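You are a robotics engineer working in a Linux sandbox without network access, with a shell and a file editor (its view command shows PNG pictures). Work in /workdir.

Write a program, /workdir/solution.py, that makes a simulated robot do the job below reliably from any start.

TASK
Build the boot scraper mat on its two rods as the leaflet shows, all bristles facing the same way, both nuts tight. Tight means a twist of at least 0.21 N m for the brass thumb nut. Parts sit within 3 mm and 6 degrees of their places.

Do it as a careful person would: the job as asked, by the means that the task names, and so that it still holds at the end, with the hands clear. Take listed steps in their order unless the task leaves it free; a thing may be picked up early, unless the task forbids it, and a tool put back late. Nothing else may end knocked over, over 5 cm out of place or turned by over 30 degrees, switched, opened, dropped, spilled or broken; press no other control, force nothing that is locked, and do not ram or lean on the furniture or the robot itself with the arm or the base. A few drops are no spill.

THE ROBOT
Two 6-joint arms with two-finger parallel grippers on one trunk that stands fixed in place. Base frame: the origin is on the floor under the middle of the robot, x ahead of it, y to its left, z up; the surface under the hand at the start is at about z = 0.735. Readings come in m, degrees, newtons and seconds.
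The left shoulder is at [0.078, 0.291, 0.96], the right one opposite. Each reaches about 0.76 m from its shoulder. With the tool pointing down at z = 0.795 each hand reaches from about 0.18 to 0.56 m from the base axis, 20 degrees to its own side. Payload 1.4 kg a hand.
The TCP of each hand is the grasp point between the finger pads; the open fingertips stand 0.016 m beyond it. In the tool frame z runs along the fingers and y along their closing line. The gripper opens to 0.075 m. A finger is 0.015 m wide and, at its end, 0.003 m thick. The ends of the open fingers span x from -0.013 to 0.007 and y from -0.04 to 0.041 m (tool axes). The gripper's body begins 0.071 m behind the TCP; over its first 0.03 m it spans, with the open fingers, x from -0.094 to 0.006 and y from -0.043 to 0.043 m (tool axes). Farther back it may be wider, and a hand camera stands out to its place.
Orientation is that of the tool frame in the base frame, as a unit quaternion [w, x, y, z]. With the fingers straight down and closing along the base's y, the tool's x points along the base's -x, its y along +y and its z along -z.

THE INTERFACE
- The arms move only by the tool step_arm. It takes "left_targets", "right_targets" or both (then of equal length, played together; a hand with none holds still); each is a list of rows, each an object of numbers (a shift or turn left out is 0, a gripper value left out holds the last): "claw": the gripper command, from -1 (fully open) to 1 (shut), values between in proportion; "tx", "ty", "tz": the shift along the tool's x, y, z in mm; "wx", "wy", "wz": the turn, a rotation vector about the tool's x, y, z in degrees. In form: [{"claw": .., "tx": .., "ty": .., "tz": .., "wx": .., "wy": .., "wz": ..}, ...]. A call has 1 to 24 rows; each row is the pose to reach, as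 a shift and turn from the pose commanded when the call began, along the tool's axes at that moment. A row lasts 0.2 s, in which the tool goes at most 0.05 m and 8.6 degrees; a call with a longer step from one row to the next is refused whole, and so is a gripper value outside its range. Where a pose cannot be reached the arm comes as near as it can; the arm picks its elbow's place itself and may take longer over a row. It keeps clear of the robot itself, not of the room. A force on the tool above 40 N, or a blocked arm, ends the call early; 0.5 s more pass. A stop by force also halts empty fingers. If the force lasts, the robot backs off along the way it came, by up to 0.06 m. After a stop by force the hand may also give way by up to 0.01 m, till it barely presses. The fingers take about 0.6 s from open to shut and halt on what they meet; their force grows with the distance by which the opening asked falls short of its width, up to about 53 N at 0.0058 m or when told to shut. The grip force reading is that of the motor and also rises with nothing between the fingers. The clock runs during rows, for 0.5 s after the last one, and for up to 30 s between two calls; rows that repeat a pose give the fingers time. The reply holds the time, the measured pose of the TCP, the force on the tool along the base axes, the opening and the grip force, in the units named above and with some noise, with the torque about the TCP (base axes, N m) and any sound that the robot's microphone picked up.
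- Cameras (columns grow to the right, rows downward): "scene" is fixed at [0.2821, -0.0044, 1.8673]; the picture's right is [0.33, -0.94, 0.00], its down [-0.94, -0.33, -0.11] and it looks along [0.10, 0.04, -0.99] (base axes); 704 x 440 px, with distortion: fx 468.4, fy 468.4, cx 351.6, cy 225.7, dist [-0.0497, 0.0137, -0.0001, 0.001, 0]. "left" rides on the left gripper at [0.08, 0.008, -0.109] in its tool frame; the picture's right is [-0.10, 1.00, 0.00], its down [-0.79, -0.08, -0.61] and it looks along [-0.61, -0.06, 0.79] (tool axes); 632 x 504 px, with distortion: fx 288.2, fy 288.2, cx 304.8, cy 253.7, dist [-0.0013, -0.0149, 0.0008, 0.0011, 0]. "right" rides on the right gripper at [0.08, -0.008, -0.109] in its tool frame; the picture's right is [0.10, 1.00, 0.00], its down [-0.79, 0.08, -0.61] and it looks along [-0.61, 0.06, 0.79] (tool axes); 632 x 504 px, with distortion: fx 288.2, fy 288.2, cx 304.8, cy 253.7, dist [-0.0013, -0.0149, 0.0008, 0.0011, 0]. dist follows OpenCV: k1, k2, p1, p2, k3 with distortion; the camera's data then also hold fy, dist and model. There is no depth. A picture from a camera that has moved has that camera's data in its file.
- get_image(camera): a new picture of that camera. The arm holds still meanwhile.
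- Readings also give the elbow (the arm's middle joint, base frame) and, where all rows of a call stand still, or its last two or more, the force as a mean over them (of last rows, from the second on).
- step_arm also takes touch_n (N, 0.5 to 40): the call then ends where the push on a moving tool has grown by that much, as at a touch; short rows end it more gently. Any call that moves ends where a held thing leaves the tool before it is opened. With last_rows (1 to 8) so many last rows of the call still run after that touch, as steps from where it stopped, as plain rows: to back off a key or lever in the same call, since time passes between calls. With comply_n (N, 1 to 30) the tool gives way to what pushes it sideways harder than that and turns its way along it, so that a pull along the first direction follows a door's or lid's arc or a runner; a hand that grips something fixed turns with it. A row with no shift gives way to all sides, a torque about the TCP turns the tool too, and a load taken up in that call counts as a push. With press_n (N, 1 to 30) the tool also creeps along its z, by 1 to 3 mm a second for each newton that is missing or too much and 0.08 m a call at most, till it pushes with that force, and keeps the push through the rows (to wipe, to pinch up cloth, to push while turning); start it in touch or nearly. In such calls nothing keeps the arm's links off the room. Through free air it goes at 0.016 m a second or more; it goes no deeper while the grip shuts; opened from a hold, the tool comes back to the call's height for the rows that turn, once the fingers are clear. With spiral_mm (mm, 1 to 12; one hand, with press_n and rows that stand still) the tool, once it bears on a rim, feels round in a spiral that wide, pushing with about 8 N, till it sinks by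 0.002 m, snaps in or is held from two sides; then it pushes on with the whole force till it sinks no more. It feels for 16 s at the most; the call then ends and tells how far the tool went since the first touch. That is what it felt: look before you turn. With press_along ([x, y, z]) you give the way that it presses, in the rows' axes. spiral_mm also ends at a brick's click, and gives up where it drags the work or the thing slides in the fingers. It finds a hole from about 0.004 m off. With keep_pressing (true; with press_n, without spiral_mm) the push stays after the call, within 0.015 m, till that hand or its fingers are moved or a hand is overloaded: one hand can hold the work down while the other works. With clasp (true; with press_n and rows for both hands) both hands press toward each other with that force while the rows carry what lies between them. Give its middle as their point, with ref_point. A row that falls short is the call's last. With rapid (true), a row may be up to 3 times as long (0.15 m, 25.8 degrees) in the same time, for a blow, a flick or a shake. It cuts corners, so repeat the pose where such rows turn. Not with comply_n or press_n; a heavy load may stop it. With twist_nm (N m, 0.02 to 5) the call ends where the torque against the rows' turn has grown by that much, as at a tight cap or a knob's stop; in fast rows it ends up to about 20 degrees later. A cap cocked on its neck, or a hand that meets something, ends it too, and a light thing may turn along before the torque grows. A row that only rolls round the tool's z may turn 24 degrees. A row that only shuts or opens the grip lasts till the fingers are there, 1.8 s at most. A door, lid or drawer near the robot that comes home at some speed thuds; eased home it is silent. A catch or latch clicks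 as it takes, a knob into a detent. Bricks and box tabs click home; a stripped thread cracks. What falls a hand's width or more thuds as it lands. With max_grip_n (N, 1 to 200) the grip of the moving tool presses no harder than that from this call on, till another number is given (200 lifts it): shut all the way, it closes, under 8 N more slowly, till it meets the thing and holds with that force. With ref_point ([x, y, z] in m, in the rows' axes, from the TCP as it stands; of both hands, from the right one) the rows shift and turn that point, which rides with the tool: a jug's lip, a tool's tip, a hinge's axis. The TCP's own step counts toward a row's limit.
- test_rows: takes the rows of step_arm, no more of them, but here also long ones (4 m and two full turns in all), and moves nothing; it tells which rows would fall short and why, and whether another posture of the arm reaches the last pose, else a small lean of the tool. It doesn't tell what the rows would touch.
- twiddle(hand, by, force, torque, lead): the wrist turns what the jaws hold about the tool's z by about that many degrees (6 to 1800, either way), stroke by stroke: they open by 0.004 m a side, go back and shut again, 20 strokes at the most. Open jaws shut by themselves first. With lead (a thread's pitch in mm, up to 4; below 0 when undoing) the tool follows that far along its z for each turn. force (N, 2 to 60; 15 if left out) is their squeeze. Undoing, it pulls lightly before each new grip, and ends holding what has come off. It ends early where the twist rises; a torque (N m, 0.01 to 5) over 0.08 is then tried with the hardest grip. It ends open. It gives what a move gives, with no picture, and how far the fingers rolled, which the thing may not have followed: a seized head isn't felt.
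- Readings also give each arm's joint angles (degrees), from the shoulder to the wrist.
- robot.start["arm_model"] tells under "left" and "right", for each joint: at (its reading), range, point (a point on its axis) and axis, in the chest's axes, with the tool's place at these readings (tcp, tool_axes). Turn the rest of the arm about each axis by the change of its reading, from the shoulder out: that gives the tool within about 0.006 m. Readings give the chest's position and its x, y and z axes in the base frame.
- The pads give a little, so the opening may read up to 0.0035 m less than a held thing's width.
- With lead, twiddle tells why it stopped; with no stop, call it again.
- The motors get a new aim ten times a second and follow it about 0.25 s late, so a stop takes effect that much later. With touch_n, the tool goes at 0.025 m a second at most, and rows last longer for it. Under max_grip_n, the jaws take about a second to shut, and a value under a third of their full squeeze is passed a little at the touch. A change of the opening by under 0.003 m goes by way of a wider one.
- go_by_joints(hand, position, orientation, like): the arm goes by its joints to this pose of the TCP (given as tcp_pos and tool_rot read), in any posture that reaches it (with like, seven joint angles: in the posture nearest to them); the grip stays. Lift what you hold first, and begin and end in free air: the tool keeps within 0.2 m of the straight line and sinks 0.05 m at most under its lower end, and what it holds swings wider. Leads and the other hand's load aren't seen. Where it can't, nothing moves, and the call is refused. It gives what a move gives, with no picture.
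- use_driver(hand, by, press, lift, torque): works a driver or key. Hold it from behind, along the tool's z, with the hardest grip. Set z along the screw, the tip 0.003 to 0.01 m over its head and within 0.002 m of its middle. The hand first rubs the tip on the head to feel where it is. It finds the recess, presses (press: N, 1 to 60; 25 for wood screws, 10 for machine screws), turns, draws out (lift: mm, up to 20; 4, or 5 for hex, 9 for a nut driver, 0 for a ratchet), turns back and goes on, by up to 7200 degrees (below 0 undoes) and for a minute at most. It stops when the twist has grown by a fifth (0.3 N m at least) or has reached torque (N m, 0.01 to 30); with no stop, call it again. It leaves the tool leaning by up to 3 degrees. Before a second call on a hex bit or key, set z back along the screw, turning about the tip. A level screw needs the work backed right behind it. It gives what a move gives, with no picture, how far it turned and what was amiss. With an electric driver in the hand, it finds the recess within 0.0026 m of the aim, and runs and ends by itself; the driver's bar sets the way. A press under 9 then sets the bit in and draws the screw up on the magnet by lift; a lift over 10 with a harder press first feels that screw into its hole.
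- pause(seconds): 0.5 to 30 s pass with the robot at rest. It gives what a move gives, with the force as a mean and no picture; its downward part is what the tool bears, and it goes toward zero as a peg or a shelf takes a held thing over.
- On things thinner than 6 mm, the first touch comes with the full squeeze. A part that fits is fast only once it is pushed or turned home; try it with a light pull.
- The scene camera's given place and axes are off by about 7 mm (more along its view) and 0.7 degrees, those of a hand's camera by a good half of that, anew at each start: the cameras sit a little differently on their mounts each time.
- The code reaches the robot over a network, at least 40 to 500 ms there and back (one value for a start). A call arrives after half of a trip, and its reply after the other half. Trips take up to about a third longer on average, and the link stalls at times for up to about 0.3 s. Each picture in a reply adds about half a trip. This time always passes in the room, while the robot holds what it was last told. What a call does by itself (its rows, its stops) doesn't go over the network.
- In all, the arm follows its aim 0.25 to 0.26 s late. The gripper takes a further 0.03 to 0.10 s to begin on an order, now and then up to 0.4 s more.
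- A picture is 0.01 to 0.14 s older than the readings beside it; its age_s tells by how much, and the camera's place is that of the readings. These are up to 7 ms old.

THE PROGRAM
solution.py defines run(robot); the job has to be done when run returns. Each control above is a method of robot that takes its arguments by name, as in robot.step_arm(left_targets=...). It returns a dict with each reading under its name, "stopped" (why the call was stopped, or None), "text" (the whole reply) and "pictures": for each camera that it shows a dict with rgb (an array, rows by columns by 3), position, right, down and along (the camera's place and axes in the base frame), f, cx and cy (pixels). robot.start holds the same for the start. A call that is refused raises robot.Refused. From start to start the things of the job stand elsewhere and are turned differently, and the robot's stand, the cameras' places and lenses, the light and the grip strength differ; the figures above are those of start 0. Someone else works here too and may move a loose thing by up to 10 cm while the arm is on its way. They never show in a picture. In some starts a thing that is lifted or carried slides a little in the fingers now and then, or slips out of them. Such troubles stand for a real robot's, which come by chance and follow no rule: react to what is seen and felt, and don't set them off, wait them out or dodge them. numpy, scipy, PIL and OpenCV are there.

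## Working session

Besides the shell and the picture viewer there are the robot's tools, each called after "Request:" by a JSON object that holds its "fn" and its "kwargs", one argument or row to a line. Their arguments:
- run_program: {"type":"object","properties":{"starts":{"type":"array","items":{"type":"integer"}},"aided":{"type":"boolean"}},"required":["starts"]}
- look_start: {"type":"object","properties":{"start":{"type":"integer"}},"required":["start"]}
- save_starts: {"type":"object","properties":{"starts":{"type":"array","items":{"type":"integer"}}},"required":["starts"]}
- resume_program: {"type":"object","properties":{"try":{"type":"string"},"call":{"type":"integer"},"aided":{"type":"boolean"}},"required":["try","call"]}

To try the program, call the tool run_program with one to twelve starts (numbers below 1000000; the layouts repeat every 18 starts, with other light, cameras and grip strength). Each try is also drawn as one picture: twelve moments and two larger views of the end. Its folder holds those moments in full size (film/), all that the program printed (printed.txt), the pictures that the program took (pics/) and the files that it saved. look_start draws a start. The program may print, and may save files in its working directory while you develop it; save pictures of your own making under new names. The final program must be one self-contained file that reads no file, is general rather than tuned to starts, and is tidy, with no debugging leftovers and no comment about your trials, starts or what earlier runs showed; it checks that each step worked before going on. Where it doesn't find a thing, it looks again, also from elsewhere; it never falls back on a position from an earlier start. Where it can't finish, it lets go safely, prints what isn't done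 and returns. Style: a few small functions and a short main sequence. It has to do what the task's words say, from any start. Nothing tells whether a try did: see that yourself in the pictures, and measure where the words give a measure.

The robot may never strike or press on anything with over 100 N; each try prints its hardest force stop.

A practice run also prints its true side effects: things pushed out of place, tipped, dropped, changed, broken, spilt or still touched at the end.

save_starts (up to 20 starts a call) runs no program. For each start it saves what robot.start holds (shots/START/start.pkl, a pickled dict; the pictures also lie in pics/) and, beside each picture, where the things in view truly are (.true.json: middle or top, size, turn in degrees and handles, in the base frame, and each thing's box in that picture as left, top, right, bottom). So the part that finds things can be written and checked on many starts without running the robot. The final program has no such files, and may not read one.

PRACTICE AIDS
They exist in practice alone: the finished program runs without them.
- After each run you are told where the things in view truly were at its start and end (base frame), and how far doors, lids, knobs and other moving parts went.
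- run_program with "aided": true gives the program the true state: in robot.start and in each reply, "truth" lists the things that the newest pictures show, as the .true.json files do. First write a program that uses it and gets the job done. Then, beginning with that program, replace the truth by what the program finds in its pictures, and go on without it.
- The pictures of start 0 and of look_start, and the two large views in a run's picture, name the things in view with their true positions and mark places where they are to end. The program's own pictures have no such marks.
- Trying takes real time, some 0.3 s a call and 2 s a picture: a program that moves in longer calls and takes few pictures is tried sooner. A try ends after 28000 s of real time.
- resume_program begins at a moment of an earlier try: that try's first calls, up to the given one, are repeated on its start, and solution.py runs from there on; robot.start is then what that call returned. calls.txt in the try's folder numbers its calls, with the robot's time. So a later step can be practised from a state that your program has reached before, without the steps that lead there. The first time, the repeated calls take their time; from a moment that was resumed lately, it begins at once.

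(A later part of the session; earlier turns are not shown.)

```bash
cd /workdir && sed -n 30,65p src/a_debug.py; sed -n 1,22p src/b_view.py; cat src/e_arm.py src/f_cell.py
```

```text
            im = cv2.resize(im, (600, 600), interpolation=cv2.INTER_AREA)
        ims.append(im[::-1, ::-1, ::-1])
    name = 'v%03d_%d_%s.jpg' % (STATE['n'], STATE['calls'], tag); cv2.imwrite(name, np.hstack(ims)); DEBUG('   show', name)
def DUMP(name, data):
    if LOGF is not None: pickle.dump(data, open(name + '.pkl', 'wb'))
def VIEWS(tag, views, *more):
    DUMP('w%d_%s' % (STATE['calls'], tag), ([(v.picture, v.pose, v.white, v.balls, v.blocks, v.spread) for v in views], *more))
class COUNTED:
    def __init__(self, robot): self.robot, self.start, self.Refused = robot, robot.start, robot.Refused
    def __getattr__(self, name):
        def call(**k):
            STATE['calls'] += 1
            return getattr(self.robot, name)(**k)
        return call
def CHECKPOINT(cell, tag=''):
    if LOGF is None: return
    cell.arms[0].send(np.array([cell.arms[0].aim]))
    DEBUG('CHECKPOINT', STATE['calls'], tag)
    DUMP('state%d' % STATE['calls'], dict(calls=STATE['calls'], cell={k: v for k, v in cell.__dict__.items() if k not in ('robot', 'parts', 'arms')},
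        models=[arm.model.__dict__ | {'sightings': [tuple(s) for s in arm.model.sightings]} for arm in cell.arms],
        arms=[{k: v for k, v in a.__dict__.items() if k not in ('robot', 'model', 'other', 'load', 'reply', 'view')} for a in cell.arms],
        pictures={a.name: a.view.picture for a in cell.arms}, loads=[cell.parts.index(a.load) if a.load else None for a in cell.arms],
        parts=[p.__dict__ | {'kind': p.kind.name} for p in cell.parts]))
def RESTORE(robot, path):
    state = pickle.load(open(path, 'rb')); now = robot.start
    robot.start = pickle.load(open('/workdir/shots/0/start.pkl', 'rb'))
    cell = Cell(robot); robot.start = now
    cell.__dict__.update(state['cell']); STATE['calls'] = state['calls']
    for p in state['parts']:
        part = Part(next(k for k in KINDS if k.name == p['kind']), p['pose']); part.__dict__.update({k: v for k, v in p.items() if k != 'kind'}); cell.parts.append(part)
    for arm, model, data, load in zip(cell.arms, state['models'], state['arms'], state['loads']):
        arm.model.__dict__.update(model); arm.model.sightings = [Sighting(*s) for s in model['sightings']]
        arm.__dict__.update(data); arm.load = None if load is None else cell.parts[load]
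        if LOGF is not None: arm.note(now)
        arm.view = View(state['pictures'][arm.name], np.eye(4), arm.white)
    return cell


# ---------------------------------------------------------------- pictures

EDGE_NOISE = 0.8
EXACT = np.zeros((6, 6))


def ramp(value, low, high):
    """0 at low, 1 at high."""
    return np.clip((value - low) / (high - low), 0, 1)


def colour_maps(rgb, white):
    """How much each pixel looks like each material, judged against the board's colour."""
    tone = np.log((rgb + 3) / (white + 3)).astype(np.float32)
    light, red, yellow = tone[..., 1], tone[..., 0] - tone[..., 1], tone[..., 1] - tone[..., 2]
    wood, golden = ramp(red, 0.12, 0.2) * ramp(red, 0.75, 0.6), yellow - red
    return {'board': ramp(red, 0.17, 0.09) * ramp(light, -0.75, -0.3) * ramp(yellow, -0.12, -0.03) * ramp(yellow, 0.25, 0.13),
            'dark': wood * ramp(golden, 0.05, -0.04) * ramp(light, -0.25, -0.5),
            'light': wood * ramp(golden, -0.04, 0.03) * ramp(golden, 0.25, 0.15) * ramp(light, -1.4, -1.0),
            'coir': wood * ramp(golden, 0.12, 0.22) * ramp(golden, 0.7, 0.5),


# ---------------------------------------------------------------- moving an arm

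ROW_KEYS = ('tx', 'ty', 'tz', 'wx', 'wy', 'wz')
FRICTION = np.array([0.2, 0.4, 0.48, 0.35, 0.4, 0.27])
NOTHING = np.zeros((0, 4))


def paced(waypoints, metres, degrees):
    """Joint angles along a path, so close that the tool goes and turns no more than given between them."""
    rows = []
    for start, end in zip(waypoints, waypoints[1:]):
        fine = np.linspace(start, end, 41)
        tools = link_frames(fine)[-1]
        steps = to_step(inv(tools[:-1]) @ tools[1:])
        cost = np.max([norm(steps[:, :3], axis=1) / metres, norm(steps[:, 3:], axis=1) / degrees,
                       abs(np.diff(fine, axis=0)).max(1) / (1.3 * degrees)], axis=0) + 1e-9
        cost = np.r_[0, np.cumsum(cost)]
        shares = np.interp(np.linspace(0, cost[-1], int(cost[-1]) + 2)[1:], cost, np.linspace(0, 1, 41))
        rows.extend(start + np.outer(shares, end - start))
    return np.array(rows)


def between(start, end, count):
    """Poses on the straight way from start to end."""
    return start @ to_pose(np.outer(np.linspace(0, 1, count), to_step(inv(start) @ end)))


class Arm:
    """One arm. Joint angles are true ones, apart from those named read and aim."""

    def __init__(self, robot, name):
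        self.robot, self.name, self.model = robot, name, Model(name, robot.start)
        self.other = self.white = self.view = self.load = self.hold = self.width = None
        self.claw, self.sag = -1.0, np.zeros(6)
        self.note(robot.start)
        self.aim = self.read

    def note(self, reply):
        self.read = solve_joints(inv(self.model.foot) @ read_pose(reply, self.name))
        self.opening = reply[self.name + '_grip_width']
        self.reply = reply
        if self.load:
            self.load.pose = self.tool @ self.hold

    @property
    def joints(self):
        return self.read + self.model.error(self.read)

    @property
    def tool(self):
        return self.model.tool(self.joints)

    def balls(self, joints=None, opening=None, cargo=None):
        """The balls that fill the links, and those that fill the hand with its cargo."""
        frames = [self.model.stand @ frame for frame in link_frames(self.joints if joints is None else joints)]
        hand = hand_balls(self.opening if opening is None else opening)
        hand = hand if cargo is None else np.vstack([hand, cargo])
        links = np.concatenate([place_balls(frames[k], balls) for k, balls in LINK_BALLS.items()], -2)
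        return links, place_balls(frames[-1], hand)

    def cargo(self):
        """The balls of what it holds, in the tool's frame."""
        return place_balls(self.hold, self.load.balls()) if self.load else NOTHING

    def send(self, aims, **options):
        """Plays rows, given as joint angles to be read; tells why the arm stopped early, if it did."""
        for first in range(0, len(aims), 24):
            batch = aims[first:first + 24]
            steps = to_step(inv(link_frames(self.aim)[-1]) @ link_frames(batch)[-1]) * [1000, 1000, 1000, 1, 1, 1]
            rows = [dict(zip(ROW_KEYS, step), claw=self.claw) for step in steps.tolist()]
            reply = self.robot.step_arm(**{self.name + '_targets': rows}, **options)
            self.note(reply)
            self.other.note(reply)
            self.aim = self.read if reply['stopped'] else batch[-1]
            TRACE(self, batch, options, reply)
            if self.load and self.opening < self.width - 0.008:
                part, self.load = self.load, None
                raise (Failed if part.at_rods() else Lost)(f'a {part.kind.name} slipped out of the {self.name} hand')
            if reply['stopped']:
                return reply['stopped']
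        return None

    def follow(self, waypoints, metres=0.035, degrees=6.5, **options):
        """Goes by the joints through the waypoints, aiming ahead of each joint by the angle that its friction takes."""
        waypoints = np.atleast_2d(waypoints)
        if np.isnan(waypoints).any():
            raise Failed(f'the {self.name} arm does not reach that far')
        reads = np.vstack([self.read, paced([self.read, *self.model.reading(waypoints)], metres, degrees)])
        if abs(reads[-1] - reads[-2]).max() > 1.5:
            reads = np.vstack([reads[:-1], reads[-2] + np.outer([0.6, 0.9, 1], reads[-1] - reads[-2])])
        aims, behind = [self.aim], self.read
        for read in reads[1:]:
            behind = np.clip(behind, read - 0.08, read + 0.08)
            aims.append(read + self.sag + FRICTION * (read - behind) / 0.08)
        return self.send(paced(aims, 0.048, 8.3), **options)

    def settle(self, waypoints, within=0.0015, **options):
        """Goes to a place in free air and corrects until the fingers are within that distance of it."""
        goal = np.atleast_2d(waypoints)[-1]
        spots = np.vstack([np.zeros((1, 4)), self.cargo()])[:, :3]
        for _ in range(8):
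            stopped = self.follow(waypoints, **options)
            if stopped:
                return stopped
            self.sag, waypoints = self.sag + (0.3 if self.load and self.load.kind.long else 0.1) * (goal - self.joints), goal
            miss = (place(self.tool, spots) - place(self.model.tool(goal), spots)) * [1, 1, 0.5]
            DEBUG('   settle', (abs(miss).max(0) * [1e3, 1e3, 2e3]).round(1), (self.joints - goal).round(2))
            if norm(miss, axis=1).max() < within:
                break
        return None

    def way_to(self, tool, start=None):
        """The joint angles along the straight way to a tool pose."""
        start = self.tool if start is None else start
        return self.model.solve(between(start, tool, int(norm((tool - start)[:3, 3]) / 0.015) + 3)[1:])

    def open(self, opening, **options):
        self.claw = float(np.clip(1 - 2 * opening / FULL_OPENING, -1, 1))
        self.send(np.array([self.aim]), **options)


# ---------------------------------------------------------------- the cell: both arms and what stands round them

FIXTURE = [BOARD] + CRADLE + RODS
FURNITURE = [Box((0, 0, TABLE_Z - 0.2), (1, 1.5, 0.2), ''), Box((0.455, 0, 0), (0.3, 1.5, 0.05), ''),
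             Box((0.475, 0, 0), (0.3, 1.5, 0.26), '')]
ROBOT = [Box((0.045, 0, 0.868), (0.12, 0.46, 0.028), ''), Box((-0.04, 0, 1.0), (0.08, 0.07, 1.0), '')]
ROBOT_BALLS = np.array([[0.06, y, 0.925, 0.055] for y in (0.3, -0.3)])
PARKED = np.array([35, -25, 15, 75, 0, 0])


def stack_to(height, margin=0.0):
    """The room that the stack takes up to that height."""
    return Box((-0.005, 0, height / 2), (0.023 + margin, 0.135 + margin, height / 2), '')


def thinned(count, most):
    """Some ranks below count: all of the first ones, ever fewer of the later ones."""
    return np.unique(np.geomspace(1, count, most).astype(int)) - 1 if count else []


def connect(start, goal, advance, somewhere):
    """A free path, found by growing two trees toward random places and toward each other; or None."""
    def grow(tree, target):
        path = min(tree, key=lambda path: norm(path[-1] - target))
        tree.append(path + [advance(path[-1], target)])
        return tree[-1]

    trees = [[start]], [[goal]]
    for k in range(400):
        one = grow(trees[k % 2], somewhere()) if k else [start]
        two = grow(trees[1 - k % 2], one[-1])
        if (one[-1] == two[-1]).all():
            return (one + two[-2::-1])[::-1 if k % 2 else 1]
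    return None


def shortened(path, advance):
    """The path with its corners cut where that is free."""
    for _ in range(40 * (len(path) > 2)):
        first, last = np.sort(RNG.choice(len(path) - 1, 2, replace=len(path) < 3))
        start, end = (path[k] + np.clip(RNG.uniform(-0.5, 1.5), 0, 1) * (path[k + 1] - path[k]) for k in (first, last))
        if first < last and (advance(start, end) == end).all():
            path = path[:first + 1] + [start, end] + path[last + 1:]
            path = [point for point, before in zip(path, [np.inf] + path) if norm(point - before) > 1e-6]


class Cell:
    def __init__(self, robot):
        self.robot, self.parts = robot, []
        self.arms = left, right = Arm(robot, 'left'), Arm(robot, 'right')
        left.other, right.other = right, left
        self.keep_out = [Box((0, 0, 0), (1.5, 1.5, ROD_TOP + 0.02), '')]

    def loose(self, kind):
        return [part for part in self.parts if part.kind is kind and not part.placed]

    def holder(self, part):
        return next((arm for arm in self.arms if arm.load is part), None)

    def part_blocks(self, *without):
        return [block for part in self.parts if part not in without and not self.holder(part) for block in part.blocks()]

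    def gaps(self, arm, joints, opening=None, cargo=None, without=(), alone=False):
        """For each set of joint angles, the least distance from the arm and its cargo to anything else."""
        links, hand = arm.balls(joints, opening, arm.cargo() if cargo is None else cargo)
        room = blocks_of(FIXTURE + PEGS + FURNITURE) + blocks_of(ROBOT, arm.model.base) + self.part_blocks(*without)
        whole = np.concatenate([links, hand], -2)
        own = np.minimum(gap_to_balls(hand, links[:, :7]), gap_to_balls(hand, place_balls(arm.model.base, ROBOT_BALLS)))
        gaps = np.min([gap_to_blocks(whole, room), gap_to_blocks(hand, blocks_of(self.keep_out)), own - 0.005], axis=0)
        if not alone:
            gaps = np.minimum(gaps, gap_to_balls(whole, np.vstack(arm.other.balls(cargo=arm.other.cargo()))) - 0.012)
        ahead = place(inv(arm.model.stand), links[:, -1, :3])
        folded = (ahead[:, :2] * np.c_[np.cos(np.radians(joints[:, 0])), np.sin(np.radians(joints[:, 0]))]).sum(1) < 0.08
        return np.where(folded, -1, gaps)

    def route(self, arm, goal, margin=0.018, **options):
        """Waypoints by which the arm gets to the goal clear of everything, or None."""
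        ends = np.array([arm.joints, goal])
        end_gaps = self.gaps(arm, ends, **options)

        def advance(start, end):
            joints = np.linspace(start, end, int(abs(end - start).max() / 2.5) + 2)
            relaxed = (end_gaps - 0.001 + 0.0008 * abs(joints[:, None] - ends).max(2)).min(1)
            blocked = (self.gaps(arm, joints, **options) < np.minimum(margin, relaxed))[1:]
            return joints[max(blocked.argmax() - 1, 0)] if blocked.any() else end

        def somewhere():
            nodes = ends[0] + np.clip(RNG.uniform(-0.3, 1.3, (50, 1)), 0, 1) * (ends[1] - ends[0]) + RNG.normal(0, RNG.uniform(5, 40), (50, 6))
            return nodes[(arm.model.room(nodes) > 4).argmax()]

        path = connect(*ends, advance, somewhere) if arm.model.room(goal) > 0 and end_gaps[1] > 0 else None
        return None if path is None else shortened(path, advance)[1:]

    def travel(self, arm, goal, settle=False, **options):
        """Takes the arm to the goal, parking the other one if that is in the way."""
        path = self.route(arm, goal, **options) if self.gaps(arm, goal[None], **options) >= self.gaps(
            arm, goal[None], alone=True, **options).clip(max=0.012) else None
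        if path is None and not arm.other.load:
            self.park(arm.other)
            path = self.route(arm, goal, **options)
        if path is None:
            raise Failed(f'no free way for the {arm.name} arm')
        arm.sag = np.zeros(6)
        stopped = arm.settle(path, 0.003) if settle else arm.follow(path)
        if stopped:
            raise Failed(f'the {arm.name} arm was stopped: {stopped}')

    def make_room(self, arm, joints):
        """Parks the other arm if it would be near the arm at any of these joint angles."""
        if gap_to_balls(np.concatenate(arm.balls(joints, cargo=arm.cargo()), -2), np.vstack(arm.other.balls())).min() < 0.03:
            self.park(arm.other)

    def park(self, arm):
        goal = PARKED * [arm.model.side, 1, 1, 1, 1, 1]
        path = self.route(arm, goal) if abs(arm.joints - goal).max() > 8 else None
        if path is not None:
            arm.follow(path)

    # ------------------------------------------------------------ looking

    def landmarks(self):
        return FIXTURE + [body._replace(middle=part.pose[:3, 3] + body.middle)
                          for part in self.parts if part.placed for body in part.kind.shape if body.half]

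    def screens(self, *without):
        """What may hide a part from a camera, apart from the arms."""
        return blocks_of(CRADLE + RODS) + [block for part in self.parts if part not in without for block in part.blocks()]

    def snap(self, arm):
        """A view from the arm's camera, posed as the arm's model expects it."""
        picture = self.robot.get_image(camera=arm.name)['pictures'][arm.name]
        read = solve_joints(inv(arm.model.foot) @ given_pose(picture) @ inv(arm.model.given_lens))
        arm.view = self.view_of(arm, picture, read, arm.other.joints, arm.other.opening, arm.opening)
        return arm.view

    def view_of(self, arm, picture, read, other_joints, other_opening, opening):
        own = np.vstack(arm.balls(read + arm.model.error(read), opening))
        other = np.vstack(arm.other.balls(other_joints, other_opening)) + [0, 0, 0, 0.0005]
        pose, spread, _ = arm.model.expect(read)
        view = View(picture, pose, arm.white, np.vstack([own, other]), blocks_of(ROBOT, arm.model.base))
        return view.but(spread=spread, taken=(arm, picture, read, other_joints, other_opening, opening))

    def fix(self, view, learn=True):
        """The view with its camera's pose corrected by the fixture's edges in it."""
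        arm, _, read = view.taken[:3]
        screened = view.behind([block for part in self.parts if not part.placed for block in part.blocks()]).but(spread=EXACT)
        widths, attempts = ((8, 5, 3, 2), 10) if len(arm.model.sightings) < 5 else ((3, 2), 2)
        fit = locate([screened], self.landmarks(), np.eye(4), view.spread, widths, attempts)
        DEBUG('fix', arm.name, round(fit.support, 2), round(fit.contrast, 2), fit.shown.round(), STEP(fit.pose), 'sd', (norm(fit.spread, axis=1) * MM).round(1))
        SHOW('fix', [screened], self.landmarks(), fit.pose) if fit.support < 0.6 else None
        if fit.support > 0.6 and learn:
            arm.model.learn(read, view.pose, fit)
            view = self.view_of(*view.taken).but(pose=view.pose)
        return view.corrected(fit, 0.0003) if fit.support > 0.5 else view

    def look(self, arm):
        return self.fix(self.snap(arm))

    def viewpoints(self, arm, target, near, far):
        """Joint angles that bring the target into the open half of the picture, and the cameras' poses there."""
        count = 8000
        tools = pointing(RNG.uniform(-120, 120, count), RNG.uniform(-30, 70, count)) @ turn(2, RNG.uniform(-100, 100, count))
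        spots = unit(RNG.uniform((-0.45, -0.55, 1), (0.45, -0.25, 1), (count, 3))) * RNG.uniform(near, far, (count, 1))
        tools[:, :3, 3] = target - (tools[:, :3, :3] @ place(arm.model.mount, spots)[..., None])[..., 0]
        joints = arm.model.solve(tools)
        usable = arm.model.room(joints) > 7
        return joints[usable], tools[usable] @ arm.model.mount

    def first_free(self, arm, joints, merits, margin):
        """The best of the joint angles that are clear of everything, or None."""
        ranked = joints[np.argsort(-merits)[:900]]
        for first in range(0, len(ranked), 100):
            free = ranked[first:first + 100][self.gaps(arm, ranked[first:first + 100]) > margin]
            if len(free):
                return free[0]
        return None

    def look_down(self, arm, target, near=0.3, far=0.48):
        """A view of the target from as steeply above as may be, in a posture unlike the earlier ones."""
        joints, cameras = self.viewpoints(arm, target, near, far)
        earlier = np.array([sighting.read for sighting in arm.model.sightings] + [arm.read])
        merits = unit(cameras[:, :3, 3] - target)[:, 2] + 0.003 * norm(joints[:, None] - earlier, axis=2).min(1).clip(max=60)
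        goal = self.first_free(arm, joints, merits - 0.001 * norm(joints - arm.joints, axis=1), 0.025)
        if goal is None:
            return []
        self.travel(arm, goal)
        return [self.look(arm)]
```

```bash
cd /workdir && cat src/h_pick.py src/i_thread.py
```

```text
# ---------------------------------------------------------------- picking up and putting down

Grasp = namedtuple('Grasp', 'merit arm part grip opening')

PAD_REAR = np.array([(0.007, 0, 0.016), (0.007, 0, -0.02)])
PAD_FRONT = np.array([(0.007, 0, 0.016), (-0.004, 0, 0.016), (-0.02, 0, 0), (-0.039, 0, -0.02)])
ABOVE, HOVER = 0.075, 0.035
YAWS = np.arange(-180, 180, 10)
BACK = shift(z=-0.055)
HARD = 200


def pinch(kind, lean):
    """The tool in the frame of a part that it holds from above, by the part's waist."""
    tool = pointing(0, lean)
    edges = [place(tool, edge) for edge in (PAD_REAR, PAD_FRONT)]
    height = edges[1][:, 2].min() + kind.bite
    rear, front = (np.interp(height, edge[:, 2], edge[:, 0]) for edge in edges)
    return shift(-rear - min((front - rear) / 2, 0.009), 0, kind.waist - height) @ tool


def raised(tools, height):
    """Tool poses taken off a part: straight up, or along the fingers where the hand leans back."""
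    poses = np.array(tools)
    poses[..., :3, 3] += height * np.where(poses[..., 2:3, 0] > 0.15, -poses[..., :3, 2], [0, 0, 1])
    return poses


def top_grips(kind, leans=(-28, -15, 0, 15, 25, 36, 44), tilts=(0, 16, -16)):
    """Tool poses, in the part's frame, for taking it from above: a long one beside its middle, a round one from any
    side, and if need be with one finger higher than the other."""
    if kind.long:
        return np.array([shift(0.018 - kind.width / 2, y) @ turn(2, yaw) @ pinch(kind, lean)
                         for y in (-0.1, -0.08, -0.06, 0.06, 0.08, 0.1) for yaw in (90, -90) for lean in (-15, 0, 15, 30)])
    return np.vstack([turn(2, YAWS) @ shift(z=kind.waist + 0.00025 * abs(tilt)) @ turn(0, tilt) @ shift(z=-kind.waist) @ pinch(kind, lean)
                      for lean in leans for tilt in tilts])


def reach_merit(cell, arm, tools, heights, **options):
    """For each tool pose, raised by each of the heights: the least gap, capped by the joints' room; below 0 if out of reach."""
    merits = np.full(len(tools), 0.06)
    for height in heights:
        joints = arm.model.solve(raised(tools, height))
        room = arm.model.room(joints)
        merits[room < 5] = -1
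        alive = merits > 0
        if alive.any():
            gaps = cell.gaps(arm, joints[alive], alone=True, **options)
            merits[alive] = np.minimum(merits[alive], np.minimum(gaps, room[alive] / 2000))
    return merits


def rate_grips(cell, arm, part, grips):
    """The grasps of a lying part that the arm can make with these grips, the best first."""
    grasps = []
    for play, penalty in ((0.018, 0), (0.01, 0.003)):
        opening = part.kind.width + play
        merits = reach_merit(cell, arm, part.pose @ grips, (0.005, 0.025, 0.05, ABOVE), opening=opening, cargo=NOTHING, without=[part])
        grasps += [Grasp(min(merit, 0.007) + 0.1 * merit - penalty - 0.004 * max(grip[2, 0], 0) - 0.008 * abs(grip[2, 1]), arm, part, grip, opening)
                   for merit, grip in zip(merits, grips) if merit > 0.002]
        if len(grasps) > 3:
            break
    return sorted(grasps, key=lambda grasp: -grasp.merit)


def all_grasps(cell, parts, **options):
    grasps = [grasp for arm, part in product(cell.arms, parts) for grasp in rate_grips(cell, arm, part, top_grips(part.kind, **options))]
    return sorted(grasps, key=lambda grasp: -grasp.merit)


def seeming_pose(cell, arm, part):
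    """Where a lying part seems to be from the arm that hovers over it."""
    view = cell.snap(arm).behind(cell.screens(part)).but(spread=EXACT)
    VIEWS('lying', [view], part.kind.name, part.pose)
    shape = part.kind.shape + [PEGS[0]._replace(middle=(0, 0, -0.006))] * (ground_under(part.pose[:3, 3]) > 0)
    spread = np.diag([0.002, 0.002, 0.0015, 0.7, 1, 0.7]) if part.kind.long else doubt(0.0018, 0.0015, 0.7, 0)
    fit = locate([view], shape, part.pose, spread, (5, 3, 2), 4)
    if fit.support < 0.65:
        fit = max(fit, locate([view], shape, part.pose, spread @ doubt(2, 1.5, 1, 1), (8, 5, 3, 2), 6), key=lambda fit: fit.merit)
    DEBUG('lying', part.kind.name, round(fit.contrast, 2), round(fit.support, 2), fit.shown, STEP(inv(part.pose) @ fit.pose))
    SHOW('lying', [view], shape, fit.pose, 0.15 if part.kind.long else 0.04)
    if fit.shown[0] < 8:
        return part.pose
    if fit.support < 0.4 or fit.contrast < 0.15 or norm((fit.pose - part.pose)[:3, 3]) > 0.011:
        raise Lost(f'a {part.kind.name} is not where it was')
    return fit.pose


def close_on(arm, part, width, force=HARD):
    """Shuts the fingers on a part and tells whether they hold it."""
    arm.open(0, max_grip_n=force)
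    DEBUG('closed', part.kind.name, arm.opening, arm.reply[arm.name + '_grasp_force'])
    if not width - 0.006 < arm.opening < width + 0.003:
        return False
    arm.load, arm.hold, arm.width = part, inv(arm.tool) @ part.pose, arm.opening
    return True


def withdraw(arm, opening, step=BACK):
    """Lets go and moves the hand away by a step along its own axes."""
    arm.load, arm.sag = None, np.zeros(6)
    arm.open(opening, max_grip_n=HARD)
    arm.follow(arm.way_to(arm.tool @ step), metres=0.012)


def upward(arm, height=ABOVE):
    """The step, along the tool's axes, that lifts the hand."""
    return inv(arm.tool) @ raised(arm.tool, height)


def pick(cell, grasp):
    _, arm, part, grip, opening = grasp
    DEBUG('pick', arm.name, part.kind.name, round(grasp.merit * 1e3, 1), STEP(part.pose), 'tool z', (part.pose @ grip)[:3, 2].round(2), opening)
    arm.open(opening)
    above = arm.model.solve(raised(part.pose @ grip, ABOVE))
    cell.make_room(arm, np.array([above, arm.model.solve(part.pose @ grip)]))
    cell.travel(arm, above)
    arm.settle(arm.way_to(raised(part.pose @ grip, HOVER)), 0.003)
    part.pose = seeming_pose(cell, arm, part)
    stopped = arm.settle(arm.way_to(part.pose @ grip), 0.002, metres=0.01)
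    DEBUG('at grasp', STEP(inv(part.pose @ grip) @ arm.tool), 'dz', ((arm.tool - part.pose @ grip)[2, 3] * 1e3).round(1))
    if stopped or not close_on(arm, part, part.kind.width):
        withdraw(arm, opening, upward(arm))
        raise Lost(f'a {part.kind.name} was not grasped')
    arm.hold = shift(y=-(arm.hold @ grip)[1, 3]) @ arm.hold
    arm.follow(arm.way_to(arm.tool @ upward(arm)), metres=0.015)


def free_spots(cell, arm, part, grip):
    """Poses on the board, clear of everything, at which the arm can put a part down with this grip; the handiest first."""
    count = 4000
    poses = turn(2, RNG.uniform(-180, 180, count))
    poses[:, :2, 3] = RNG.uniform((-0.2, -0.4), (0.12, 0.4), (count, 2))
    balls = place_balls(poses, part.balls())
    on_board = (abs(balls[..., :2] - BOARD.middle[:2]) < np.subtract(BOARD.half[:2], 0.018)).all((1, 2))
    gaps = gap_to_blocks(balls, cell.screens(part) + blocks_of(PEGS + [stack_to(ROD_TOP, 0.035)]))
    costs = norm(poses[:, :2, 3] - (-0.11, 0), axis=1) - 5 * np.minimum(gaps, 0.04)
    poses = poses[[k for k in np.argsort(costs) if on_board[k] and gaps[k] > 0.015][:600]]
    if not len(poses):
        return poses
    merits = reach_merit(cell, arm, poses @ grip, (0.005, 0.03, ABOVE), opening=part.kind.width + 0.018, cargo=NOTHING, without=[part])
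    return poses[merits > 0.005]


def put_down(cell, arm, pose):
    """Stands the part in the arm's hand at that pose."""
    part, tool = arm.load, pose @ inv(arm.hold)
    above = arm.model.solve(raised(tool, ABOVE))
    cell.make_room(arm, np.array([above, arm.model.solve(tool)]))
    cell.travel(arm, above)
    arm.settle(arm.way_to(raised(tool, 0.02)), 0.003)
    arm.follow(arm.way_to(shift(z=-0.003) @ tool), metres=0.007)
    DEBUG('put down', STEP(pose), STEP(inv(pose) @ part.pose))
    part.pose, arm.load = resting(part.kind, part.pose), None
    withdraw(arm, part.kind.width + 0.018, upward(arm))


def relocate(cell, parts, suits):
    """Moves one of the parts to a free spot that suits and tells which; None if there is no way to."""
    grasps = all_grasps(cell, parts)
    for grasp in grasps[:1] + [grasps[k] for k in RNG.permutation(len(grasps))[:5]]:
        spots = free_spots(cell, grasp.arm, grasp.part, grasp.grip)
        for rank in thinned(len(spots), 15):
            if suits(Part(grasp.part.kind, spots[rank])):
                pick(cell, grasp)
                put_down(cell, grasp.arm, spots[rank])
                return grasp.part
    return None


def rescue_small_parts(cell):
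    """Moves away the small parts that the finished stack would shut in."""
    def can_take(part, **options):
        cell.keep_out = [stack_to(ROD_TOP)]
        grasps = all_grasps(cell, [part], **options)
        cell.keep_out = []
        return grasps and grasps[0].merit > 0.005

    shut_in = [part for part in cell.loose(SPACER) + cell.loose(NUT) if (abs(part.pose[:2, 3]) < (0.13, 0.2)).all() and not can_take(part)]
    while moved := relocate(cell, shut_in, lambda moved: can_take(moved, leans=[36], tilts=[0])):
        shut_in.remove(moved)


# ---------------------------------------------------------------- onto the rods

OVER_TIP = 0.007
TIPS = [Round((0, rod.middle[1], ROD_TOP - 0.0205), ROD_RADIUS, 0.02, 'any') for rod in RODS]


def over_rod(seat, height=OVER_TIP):
    return shift(*seat[:2, 3], ROD_TOP + height)


def looseness(kind, reach):
    """How far a part's pose may be off if its points may be off by reach."""
    return np.diag([reach, reach * (1 + kind.long), reach, (1200 - 700 * kind.long) * reach, 1200 * reach, 500 * reach * kind.long + 1e-6])


def lowest_heights(cell, arm, kind, seat, grips):
    """For each grip: how near to its seat the hand can bring a part from over the rods; infinity if not even onto them."""
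    top = ROD_TOP - seat[2, 3]
    options = dict(opening=kind.release, cargo=NOTHING)
    heights = np.full(len(grips), np.inf)
    going = np.flatnonzero(reach_merit(cell, arm, seat @ grips, (top + 0.035, top + 0.015), **options) > 0.003)
    for height in np.linspace(top - kind.sink, 0, int(top / 0.008) + 1):
        for step in (np.eye(4), BACK):
            merits = reach_merit(cell, arm, seat @ grips[going] @ step, [height], **options) if len(going) else np.zeros(0)
            going = going[merits > (0.005 if height < top - kind.sink else 0)]
        heights[going] = height
    return heights


def rod_costs(cell, arm, kind, seat, grips):
    """How awkward it is to put a part on the rods with each grip: by the way left to slide, and by a cramped arm."""
    joints = arm.model.solve(over_rod(seat) @ grips)
    costs = 0.3 * lowest_heights(cell, arm, kind, seat, grips) + 0.0002 * abs(joints[:, 4])
    return np.nan_to_num(costs + 0.004 * np.maximum(16 - arm.model.room(joints), 0), nan=np.inf, posinf=np.inf)


def watch(cell, arm, part, pose, helper=None):
    """Puts the arm's camera where it best tells a part's pose, alone or along with a helper's view."""
    joints, cameras = cell.viewpoints(arm, pose[:3, 3], 0.15 + 0.05 * part.kind.long, 0.4)
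    joints, cameras = np.vstack([arm.joints, joints[:1200]]), np.vstack([[arm.tool @ arm.model.mount], cameras[:1200]])
    free = np.flatnonzero(cell.gaps(arm, joints) > 0.022)[:120]
    other, loose, landmarks = np.vstack(arm.other.balls()), looseness(part.kind, 0.004), cell.landmarks()[-12:] + RODS

    def left(view):
        aim = view.behind(blocks_of(part.kind.shape, pose) + cell.part_blocks(part)).foresee(landmarks, np.eye(4), doubt(0.001, 0.001, 0.15, 0.15))
        return widened(view.behind(cell.screens(part)).foresee(part.kind.shape, pose, loose), carried(pose, aim))

    known, costs = loose if helper is None else left(helper), []
    for k in free:
        alone = left(arm.view.but(pose=cameras[k], balls=np.vstack([other, arm.balls(joints[k])[1]])))
        both, alone = (norm(spread, axis=1) @ [1, 1, 0.3, 3e-4, 3e-4, 1.6e-3] for spread in (narrowed(alone, known), alone))
        costs.append((both + 0.3 * alone) * (1 + 0.001 * norm(joints[k] - arm.joints)))
    for k in free[np.argsort(costs)[:8]]:
        path = cell.route(arm, joints[k])
        if path is not None:
            DEBUG('watch', arm.name, len(free), k, round(costs[list(free).index(k)] * 1e3, 2), (cameras[k, :3, 3] - pose[:3, 3]).round(2), joints[k].round())
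            return arm.follow(path) if k else None
    raise Failed(f'the {arm.name} arm has no place to watch from')


def look_at_rods(cell, arm):
    """A view whose camera is placed by the ends of the rods, as far as they show."""
    view = cell.look(arm)
    screened = view.behind([block for part in cell.parts for block in part.blocks()]).but(spread=EXACT)
    fit = refine([screened], TIPS, np.eye(4), view.spread, spans=(2, 1.5))
    DEBUG('rods', round(fit.support, 2), fit.shown, STEP(fit.pose))
    return view.corrected(fit, 0.0001) if fit.support > 0.5 else view


def measure_held(cell, arm, reach, look=look_at_rods):
    """Finds the held part with both cameras, within about reach of where it should be, and notes how it is held."""
    part = arm.load
    views = [look(cell, eye).behind(cell.screens(part)) for eye in (arm, arm.other)]
    part.pose = arm.tool @ arm.hold
    VIEWS('held', views, part.kind.name, part.pose)
    for reach, widths in ((reach, (3, 2)), (0.008, (8, 5, 3, 2))):
        fit = locate(views, part.kind.shape, part.pose, looseness(part.kind, reach), widths, 5)
        DEBUG('held', part.kind.name, round(fit.contrast, 2), (fit.met / (fit.shown + 1)).round(2), fit.shown.round(), STEP(inv(part.pose) @ fit.pose),
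              'sd', (norm(fit.spread, axis=1) * MM).round(1), 'tilt', np.degrees(fit.pose[:2, 2]).round(1))
        SHOW('held', views, part.kind.shape, fit.pose, 0.16 if part.kind.long else 0.04)
        if fit.support > 0.45 and (fit.met > 0.35 * fit.shown - 2).all():
            part.pose, arm.hold = fit.pose, inv(arm.tool) @ fit.pose
            return
    raise Failed(f'the {part.kind.name} is not seen in the hand')


def upright(part, pose):
    """That pose, turned as the part is if that does not matter."""
    return pose if part.kind.long else pose @ turn(2, heading(part.pose))


def offset_from(part, goal):
    """How far the mouths of a part's holes are from those of the goal pose, across the rods."""
    return norm((part.holes() - part.holes(goal))[:, :2], axis=1).max()


def line_up(cell, arm, over):
    """Brings the held part to a pose over the rods' ends, as both cameras see it."""
    part = arm.load
    for attempt in range(6):
        measure_held(cell, arm, 0.0015 if attempt else 0.003)
        goal = upright(part, over)
        DEBUG('offset', round(offset_from(part, goal) * 1e3, 1), STEP(inv(goal) @ part.pose))
        level = abs(part.pose[2, :2]).max() < 0.035 and abs(part.pose[2, 3] - goal[2, 3]) < 0.004
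        if attempt and level and offset_from(part, goal) < 0.001 + 0.00015 * attempt:
            break
        arm.settle(arm.way_to(goal @ inv(arm.hold))[-1], 0.001)
    return goal


def dip(arm, goal, depth):
    """Lowers the held part to that depth below the rods' ends.

    It begins with the shoulder alone: at this height that is straight down, and the other joints stay put."""
    radius = norm((inv(arm.model.stand) @ arm.load.pose)[:2, 3]) - 0.02
    entered = arm.read[1] + np.degrees((arm.load.pose[2, 3] - ROD_TOP + 0.005) / radius)
    for _ in range(3):
        if arm.read[1] < entered - 0.12:
            arm.send(arm.aim + np.outer(np.linspace(0.25, 1, 4), [0, entered + 0.25 - arm.read[1], 0, 0, 0, 0]))
    DEBUG('entered', STEP(inv(goal) @ arm.load.pose))
    if arm.load.pose[2, 3] > ROD_TOP - depth + 0.002:
        arm.follow(arm.way_to(shift(z=-OVER_TIP - depth) @ goal @ inv(arm.hold))[-1], metres=0.003)


def thread(cell, arm, seat, yaw):
    """Carries the held part over the rods, turned by yaw, and dips it onto them until it is seen to be on.

    After a miss it aims a little away from the side to which the part slid off."""
    part = arm.load
    cell.travel(arm, arm.model.solve(over_rod(seat, 0.025) @ turn(2, yaw) @ inv(arm.hold)), settle=True)
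    watch(cell, arm.other, part, over_rod(seat, 0.015) @ turn(2, yaw), cell.snap(arm))
    aside = np.zeros(2)
    for _ in range(4):
        goal = line_up(cell, arm, shift(*aside) @ over_rod(seat))
        dip(arm, goal, part.kind.sink + 0.003 * (not part.kind.long))
        measure_held(cell, arm, 0.002)
        DEBUG('dipped', STEP(inv(upright(part, over_rod(seat, 0))) @ part.pose))
        if part.holes()[:, 2].max() < ROD_TOP - part.kind.caught and offset_from(part, upright(part, seat)) < 0.003:
            return
        aside = 0.6 * aside - np.clip(0.4 * (part.pose - seat)[:2, 3], -0.001, 0.001)
        arm.settle(arm.way_to(goal @ inv(arm.hold)), 0.003)
    raise Failed(f'the {part.kind.name} does not go onto its rod')


def slide_down(cell, arm, seat):
    """Lowers a part on the rods as far as the hand can follow, and lets go.

    A long part rides loose between the fingers meanwhile, since it would lock on the rods in a firm grip."""
    part, kind = arm.load, arm.load.kind
    seat, grip = upright(part, seat), inv(arm.hold)
    start = part.pose[2, 3] - seat[2, 3]
    height = min(lowest_heights(cell, arm, kind, seat, grip[None])[0], start)
    way = arm.way_to(shift(z=height) @ seat @ grip, shift(z=start) @ seat @ grip)
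    cell.make_room(arm, np.vstack([way, arm.model.solve(shift(z=height) @ seat @ grip @ BACK)]))
    if kind.long:
        arm.open(kind.release)
    if start - height > 0.004:
        arm.follow(way, metres=0.008, touch_n=5)
    DEBUG('lowered', round(height, 3), STEP(inv(seat) @ part.pose))
    withdraw(arm, kind.release)
    part.pose = seat


def find_on_rods(cell, part, seat):
    """Looks for a released part on its rods, first on its seat, then all the way up, and tells if it is seated."""
    kind, views = part.kind, []
    arm = min(cell.arms, key=lambda arm: norm((arm.tool - seat)[:3, 3]))
    spread = np.diag([0.0007, 0.0007, 0.0015, 1, 1, 0.3 * kind.long + 1e-6])
    for eye, heights in ((arm, [0]), (arm.other, np.arange(0, ROD_TOP - seat[2, 3], 0.004))):
        watch(cell, eye, part, seat)
        views.append(cell.look(eye).behind(cell.screens(part)))
        VIEWS('seated', views, kind.name, seat)
        fit = max((locate(views, kind.shape, shift(z=height) @ seat, spread, (3, 2), 2) for height in heights), key=lambda fit: fit.merit)
        DEBUG('seated', kind.name, round(fit.contrast, 2), (fit.met / (fit.shown + 1)).round(2), fit.shown.round(), STEP(inv(seat) @ fit.pose))
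        SHOW('seated', views, kind.shape, fit.pose, 0.16 if kind.long else 0.04)
        part.pose, found = fit.pose, fit.support > 0.5 and fit.merit > 0.15
        if found and part.holes()[:, 2].max() < seat[2, 3] + 0.0022:
            return True
    if not found:
        raise Lost(f'the {kind.name} is not seen on its rod')
    return False


def press_down(cell, part, seat):
    """Pushes on the higher end of a long part that sticks on the rods, with the shut fingers."""
    end = np.sign(part.pose[2, 1])
    pokes = np.array([shift(0, end * y, part.kind.height) @ pointing(yaw, lean) @ shift(-0.004, 0, -FINGERTIP)
                      for y in (0.06, 0.04) for lean in (60, 45, 75) for yaw in range(-60, 61, 20)])
    travel = part.pose[2, 3] - seat[2, 3]
    arm, poke, merit = max(((arm, *pair) for arm in cell.arms for pair in zip(pokes, reach_merit(
        cell, arm, seat @ pokes, (travel + 0.02, travel, max(travel - 0.015, 0)), opening=0, cargo=NOTHING, without=[part]))), key=lambda entry: entry[2])
    if merit < 0.003:
        raise Failed(f'the {part.kind.name} sticks on the rods, out of reach')
    arm.open(0, max_grip_n=20)
    cell.travel(arm, arm.model.solve(shift(z=travel + 0.025) @ seat @ poke))
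    arm.follow(arm.way_to(shift(z=max(travel - 0.04, -0.015)) @ seat @ poke), metres=0.008, touch_n=12)
    withdraw(arm, 0, upward(arm, 0.03) @ BACK)
```

```bash
cd /workdir && cat src/j_long.py src/k_nut.py src/m_main.py; cat tmp/t22.py tmp/dev.py
```

```text
# ---------------------------------------------------------------- long parts: from above into a level hand

MEETING_OPENING = 0.055
MEETING_HAND = hand_balls(MEETING_OPENING)


def side_grips(cell, arm, kind, seat):
    """The grips from the front, one finger on top and one below, that get a long part onto the rods, with their costs."""
    grips = np.array([shift(0.002, 0, kind.height / 2) @ pointing(yaw, 90) @ turn(2, roll) @ shift(z=-0.011)
                      for yaw in range(-40, 41, 5) for roll in (90, -90)])
    grips = grips[gap_to_blocks(place_balls(grips, MEETING_HAND), blocks_of(kind.shape)) > 0.008]
    costs = rod_costs(cell, arm, kind, seat, grips) + 0.012 * abs(grips[:, 1, 2])
    return [(cost, grip) for cost, grip in zip(costs, grips) if np.isfinite(cost)]


def meeting_poses(cell, giver, part, top, side):
    """Poses in which a long part can pass from a grip from above to the other hand's grip from the front, the best first."""
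    taker, count = giver.other, 12000
    poses = turn(2, RNG.uniform(-180, 180, count)) @ turn(1, RNG.normal(15, 30, count)) @ turn(0, RNG.normal(0, 25, count))
    poses[:, :3, 3] = place(giver.model.base, RNG.uniform((0.22, -0.25, 0.82), (0.52, 0.25, 1.1), (count, 3)))
    rooms = np.full(count, 20.0)
    for (arm, grip), step in product(((taker, side), (giver, top)), (np.eye(4), BACK)):
        rooms = np.minimum(rooms, arm.model.room(arm.model.solve(poses @ grip @ step)))
        poses, rooms = poses[rooms > 8], rooms[rooms > 8]
    merits = rooms / 200 - poses[:, 2, 3] + 0.3 * poses[:, 2, 2] - 0.3 * norm(poses[:, :2, 3] - part.pose[:2, 3], axis=1)
    poses, cargo = poses[np.argsort(-merits)[:150]], place_balls(inv(top), part.balls())
    for arm, tool, load in ((giver, top, cargo), (giver, top @ BACK, NOTHING), (taker, side, NOTHING), (taker, side @ BACK, NOTHING)):
        if len(poses):
            poses = poses[cell.gaps(arm, arm.model.solve(poses @ tool), MEETING_OPENING, load, [part], alone=True) > 0.02]

    def apart(pose):
        links, hand = giver.balls(giver.model.solve(pose @ top), MEETING_OPENING, cargo)
        other_links, other_hand = taker.balls(taker.model.solve(pose @ side), MEETING_OPENING)
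        return min(gap_to_balls(links, np.vstack([other_links, other_hand])), gap_to_balls(hand, other_links))

    return [pose for pose in poses[:40] if apart(pose) > 0.028]


def plan_meeting(cell, grasps, sides, choice_of=1):
    """The best grasp from above that can be passed on, the part's half turn, the other hand's grip and the meeting's poses."""
    choices = []
    for grasp in grasps:
        for (cost, side), flip in product(sides[grasp.arm.other], (0,) if grasp.part.kind is BAR else (0, 180)):
            top = turn(2, flip) @ grasp.grip
            apart = gap_to_balls(*(place_balls(grip, MEETING_HAND) for grip in (top, side)))
            if apart > 0.016:
                choices.append((cost - 8 * grasp.merit + 0.6 * abs(top[1, 3]) - 2 * min(apart, 0.028), grasp, flip, side))
    choices.sort(key=lambda choice: choice[0])
    for rank in thinned(len(choices), 60):
        _, grasp, flip, side = choices[rank]
        poses = meeting_poses(cell, grasp.arm, grasp.part, turn(2, flip) @ grasp.grip, side)
        if len(poses) >= choice_of:
            return grasp, flip, side, poses
    return None


def long_planner(cell, kind, seat):
    """A function that gives the best grasp among some long parts for getting one to that seat, or None."""
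    sides = {arm: side_grips(cell, arm, kind, seat) for arm in cell.arms}
    return lambda parts: (plan_meeting(cell, all_grasps(cell, parts), sides, 6) or [None])[0]


def hand_over(cell, giver, seat):
    """Passes a long part that is held from above to the other hand."""
    taker, part = giver.other, giver.load
    plan = plan_meeting(cell, [Grasp(0, giver, part, inv(giver.hold), 0)], {taker: side_grips(cell, taker, part.kind, seat)})
    if plan is None:
        raise Failed(f'the {part.kind.name} cannot be passed to the other hand')
    _, flip, side, poses = plan
    DEBUG('meeting', giver.name, STEP(inv(giver.hold)), flip, STEP(side), len(poses), STEP(poses[0]))
    giver.hold = giver.hold @ turn(2, flip)
    cell.park(taker)
    cell.travel(giver, giver.model.solve(poses[0] @ inv(giver.hold)))
    taker.open(MEETING_OPENING)
    cell.travel(taker, taker.model.solve(part.pose @ side @ BACK), settle=True)
    measure_held(cell, giver, 0.003, Cell.look)
    stopped = taker.follow(taker.way_to(part.pose @ side), metres=0.01)
    DEBUG('at side', STEP(inv(part.pose @ side) @ taker.tool))
    if stopped or not close_on(taker, part, part.kind.height):
        withdraw(taker, MEETING_OPENING)
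        raise Failed(f'the other hand did not get hold of the {part.kind.name}')
    withdraw(giver, part.kind.width + 0.025)


# ---------------------------------------------------------------- the nuts

SNUG, TIGHT = 0.17, 0.38
STROKE_STEP, MOST_TURNS = 7.5, 10


def longest_stroke(cell, arm, nut, seat, lean):
    """Tool poses along the longest clockwise stroke that the arm can give a nut with this lean.

    The grip is so deep that it holds the nut all the way down the thread."""
    grip = shift(0.001, 0, 0.001) @ pointing(0, lean) @ shift(*-PAD_REAR[0])
    tools = seat @ turn(2, np.arange(180, -180, -STROKE_STEP)) @ grip
    free = np.flatnonzero(reach_merit(cell, arm, tools, (0.002, 0.02, 0.045), opening=NUT.release, cargo=NOTHING, without=[nut]) > 0.004)
    run = max(np.split(free, np.flatnonzero(np.diff(free) > 1) + 1), key=len)
    return tools[run[max(len(run) - 17, 0) // 2:][:17]]


def twist(arm, seat):
    """The torque with which the nut resists the hand, about its rod."""
    force, moment = (np.array(arm.reply[arm.name + reading]) for reading in ('_contact_force', '_moment'))
    return (moment + np.cross(arm.tool[:3, 3] - seat[:3, 3], force))[2]


def steps_done(arm, tools):
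    """The index of the pose along a stroke that the hand is nearest to."""
    return norm(to_step(inv(tools) @ arm.tool)[:, 3:], axis=1).argmin()


def tighten(arm, seat, tools):
    """Turns the nut on through these poses in small steps until it is tight, and gives the torque reached."""
    twists = [twist(arm, seat)] * 2
    for joints in paced(arm.model.solve(tools), 1, STROKE_STEP / 1.5):
        arm.follow(joints)
        twists.append(twist(arm, seat))
        DEBUG('tighten', round(heading(arm.load.pose), 1), round(twists[-1], 2))
        if np.mean(twists[-3:]) > TIGHT:
            break
    return np.mean(twists[-3:])


def screw_down(cell, nut, seat):
    """Turns a nut that is on its rod down stroke by stroke until it is tight."""
    arm, tools = max(((arm, longest_stroke(cell, arm, nut, seat, lean)) for arm, lean in product(cell.arms, (36, 43, 50, 56))),
                     key=lambda choice: len(choice[1]))
    DEBUG('strokes', arm.name, len(tools), STEP(tools[0]) if len(tools) else None)
    if len(tools) < 4:
        raise Failed('the nut is out of reach')
    way, pushing = arm.model.solve(tools), arm.model.solve(shift(z=-0.004) @ tools)
    arm.open(NUT.release)
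    cell.make_room(arm, way)
    cell.travel(arm, arm.model.solve(raised(tools[0], 0.04)), settle=True)
    back, torque = arm.way_to(tools[0]), 0
    for _ in range(int(MOST_TURNS * 360 / STROKE_STEP / (len(tools) - 1))):
        arm.settle(back, 0.002, degrees=8.2)
        if not close_on(arm, nut, NUT.width):
            break
        if torque < SNUG:
            arm.follow(np.vstack([pushing[1:-1], way[-1]]), degrees=8.2, twist_nm=0.2)
            torque = twist(arm, seat)
        DEBUG('stroke', round(torque, 2), STEP(inv(tools[-1]) @ arm.tool))
        if torque >= SNUG or arm.reply['stopped']:
            torque = tighten(arm, seat, tools[steps_done(arm, tools):])
        if torque > TIGHT:
            break
        arm.load = None
        arm.open(NUT.release)
        back = way[steps_done(arm, tools)::-1]
    withdraw(arm, NUT.release, upward(arm, 0.04))
    if torque <= TIGHT:
        raise Failed('the nut does not get tight')


# ---------------------------------------------------------------- the job

LAYERS = (BAR, SPACER, SLAT, SPACER, BAR, SPACER, SLAT, SPACER, BAR, SLAT, WASHER, NUT)
ROD_LEANS = (0, 15, 30, 36, 42)


def seats():
    """The leaflet's steps: each part's kind and the pose in which it is to end."""
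    height = BASE_TOP
    for kind in LAYERS:
        for y in (0,) if kind.long else (ROD_Y, -ROD_Y):
            yield kind, shift(0, y, height)
        height += kind.height


def best_yaw(cell, arm, kind, seat, grip):
    """The turn with which a round part best goes onto its rod in this grip, and its cost."""
    costs = rod_costs(cell, arm, kind, seat, turn(2, YAWS) @ grip)
    return YAWS[costs.argmin()], costs.min()


def round_planner(cell, kind, seat):
    """A function that gives the best grasp among some round parts for getting one to that seat, or None.

    Parts behind the stack and near it go first."""
    costs = {(arm, lean): best_yaw(cell, arm, kind, seat, pinch(kind, lean))[1] for arm, lean in product(cell.arms, ROD_LEANS)}

    def plan(parts):
        choices = [(cost - 12 * grasp.merit - 0.2 * part.pose[0, 3], grasp)
                   for (arm, lean), cost in costs.items() if np.isfinite(cost)
                   for part in parts for grasp in rate_grips(cell, arm, part, top_grips(kind, [lean], [0]))[:1]]
        return min(choices, key=lambda choice: choice[0], default=(0, None))[1]
    return plan


def fetch(cell, kind, seat):
    """Picks up a part for that seat, after laying it elsewhere if it lies badly, and tells which arm has it."""
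    if not cell.loose(kind):
        raise Lost(f'no {kind.name} is seen')
    plan = (long_planner if kind.long else round_planner)(cell, kind, seat)
    grasp = plan(cell.loose(kind))
    if grasp is None and relocate(cell, cell.loose(kind), lambda moved: plan([moved])):
        grasp = plan(cell.loose(kind))
    if grasp is None:
        raise Lost(f'no {kind.name} can be taken')
    pick(cell, grasp)
    return grasp.arm


def put_on_rods(cell, arm, seat):
    """Takes the part in the arm's hand onto the rods and down them."""
    kind, yaw = arm.load.kind, 0
    if not kind.long:
        arm.hold = arm.hold @ turn(2, np.degrees(np.arctan2(-arm.hold[1, 0], arm.hold[1, 1])))
        yaw = best_yaw(cell, arm, kind, seat, inv(arm.hold))[0]
    elif abs(arm.hold[1, 2]) < 0.7:
        hand_over(cell, arm, seat)
        arm = arm.other
    thread(cell, arm, seat, yaw)
    slide_down(cell, arm, seat)


def mount(cell, kind, seat):
    """Gets a part of that kind onto that seat, going on from wherever an earlier attempt ended."""
    part = next((part for part in cell.loose(kind) if cell.holder(part) or part.at_rods()), None)
    part = part or fetch(cell, kind, seat).load
    if cell.holder(part):
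        put_on_rods(cell, cell.holder(part), seat)
    elif kind is NUT:
        find_on_rods(cell, part, seat)
    if kind is NUT:
        CHECKPOINT(cell, 'nut')
        screw_down(cell, part, seat)
    for _ in range(4):
        if find_on_rods(cell, part, seat):
            part.pose, part.placed = seat, True
            return
        if kind.long:
            press_down(cell, part, seat)
    raise Failed(f'the {kind.name} does not come down to its place')


def get_clear(cell, arm):
    """Backs a hand off from whatever it is near, by the freest way."""
    if cell.gaps(arm, arm.joints[None])[0] < 0.008:
        ways = [arm.way_to(arm.tool @ step) for step in (upward(arm, 0.04), BACK, upward(arm, 0.03) @ BACK)]
        ways = [way for way in ways if (arm.model.room(way) > 0).all()]
        if ways:
            arm.follow(max(ways, key=lambda way: cell.gaps(arm, way).mean()), metres=0.01)


def persist(cell, step, *arguments):
    """Does a step of the job; after a mishap it gets clear, looks again if need be, and tries anew."""
    lost = False
    for attempts_left in range(8)[::-1]:
        try:
            for arm in cell.arms:
                get_clear(cell, arm)
            if lost:
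                take_stock(cell, survey(cell))
                rescue_small_parts(cell)
            return step(cell, *arguments)
        except Failed as failure:
            DEBUG('FAILED', failure); print(STATE['calls'], round(STATE['t']), failure)
            lost = isinstance(failure, Lost)
            if not attempts_left:
                raise


def leave(cell):
    for arm in cell.arms:
        cell.park(arm)


def build(cell, todo):
    while todo:
        CHECKPOINT(cell, f'before {todo[0][0].name} {todo[0][1][1:3, 3]}')
        persist(cell, mount, *todo[0])
        todo.pop(0)
from dev import *
import dev
ims=[]
for f in sys.argv[1:]:
    (V,)=loadviews(f)
    plan=top_view(V)
    tot=1e-3; rgb=0
    for view in V:
        coarse = GROUND[2::4, 2::4]; rays = view.eye - coarse
        worth = view.sees(coarse.reshape(-1, 3)).reshape(coarse.shape[:2]) * rays[..., 2] ** 2 / norm(rays, axis=2) ** 4
        worth = cv2.resize(cv2.erode(worth, np.ones((2, 2))), GROUND.shape[1::-1]).astype(np.float32)
        rgb=rgb+worth[...,None]*view.sample(view.rgb,view.project(GROUND)); tot=tot+worth
    rgb=(rgb/tot[...,None]).clip(0,255).astype(np.uint8)
    b=np.repeat((plan['black']*255).astype(np.uint8)[...,None],3,2)
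    ims+= [cv2.resize(x[::-1,::-1],None,fx=1.3,fy=1.3) for x in (rgb,b)]
mont(ims,2,'tmp/a.png',1.0)
import sys,pickle,time,glob; sys.path.insert(0,'/workdir/tmp')
from mont import mont,pic
for _f in sorted(glob.glob('/workdir/src/[a-y]*.py')): exec(compile(open(_f).read(),_f,'exec'))
np.set_printoptions(suppress=True,linewidth=180,precision=4)
def draw(view,items,scale=1,crop=None,flip=False):
    im=cv2.resize(view.picture['rgb'],None,fx=scale,fy=scale,interpolation=cv2.INTER_CUBIC)
    for shape,pose in items:
        e,_=view.edges(shape,pose)
        for u,v in (view.project(place(pose,e.points))+.5)*scale-.5: cv2.circle(im,(int(round(u*16)),int(round(v*16))),10 if scale<3 else 16,(0,255,0),-1,cv2.LINE_AA,4)
    if crop is not None:
        u,v=(view.project(np.array(crop[0]))*scale).astype(int); r=int(crop[1]*scale); u=int(np.clip(u,0,im.shape[1])); v=int(np.clip(v,0,im.shape[0])); im=np.pad(im,((r,r),(r,r),(0,0)))[v:v+2*r,u:u+2*r]
    return im[::-1,::-1] if flip else im
def loadviews(f,spread=None):
    d=pickle.load(open(f,'rb')); V=[]
    for x in d[0]:
        v=View(*x[:5]); V.append(v)
        if len(x)>5: v.spread=x[5]
        elif spread is not None: v.spread=spread
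    return (V,)+tuple(d[1:])
def sends(r):
    f=open(f'runs/{r}/sends.pkl','rb'); out=[]
    while True:
        try: out.append(pickle.load(f))
        except EOFError: return out
```

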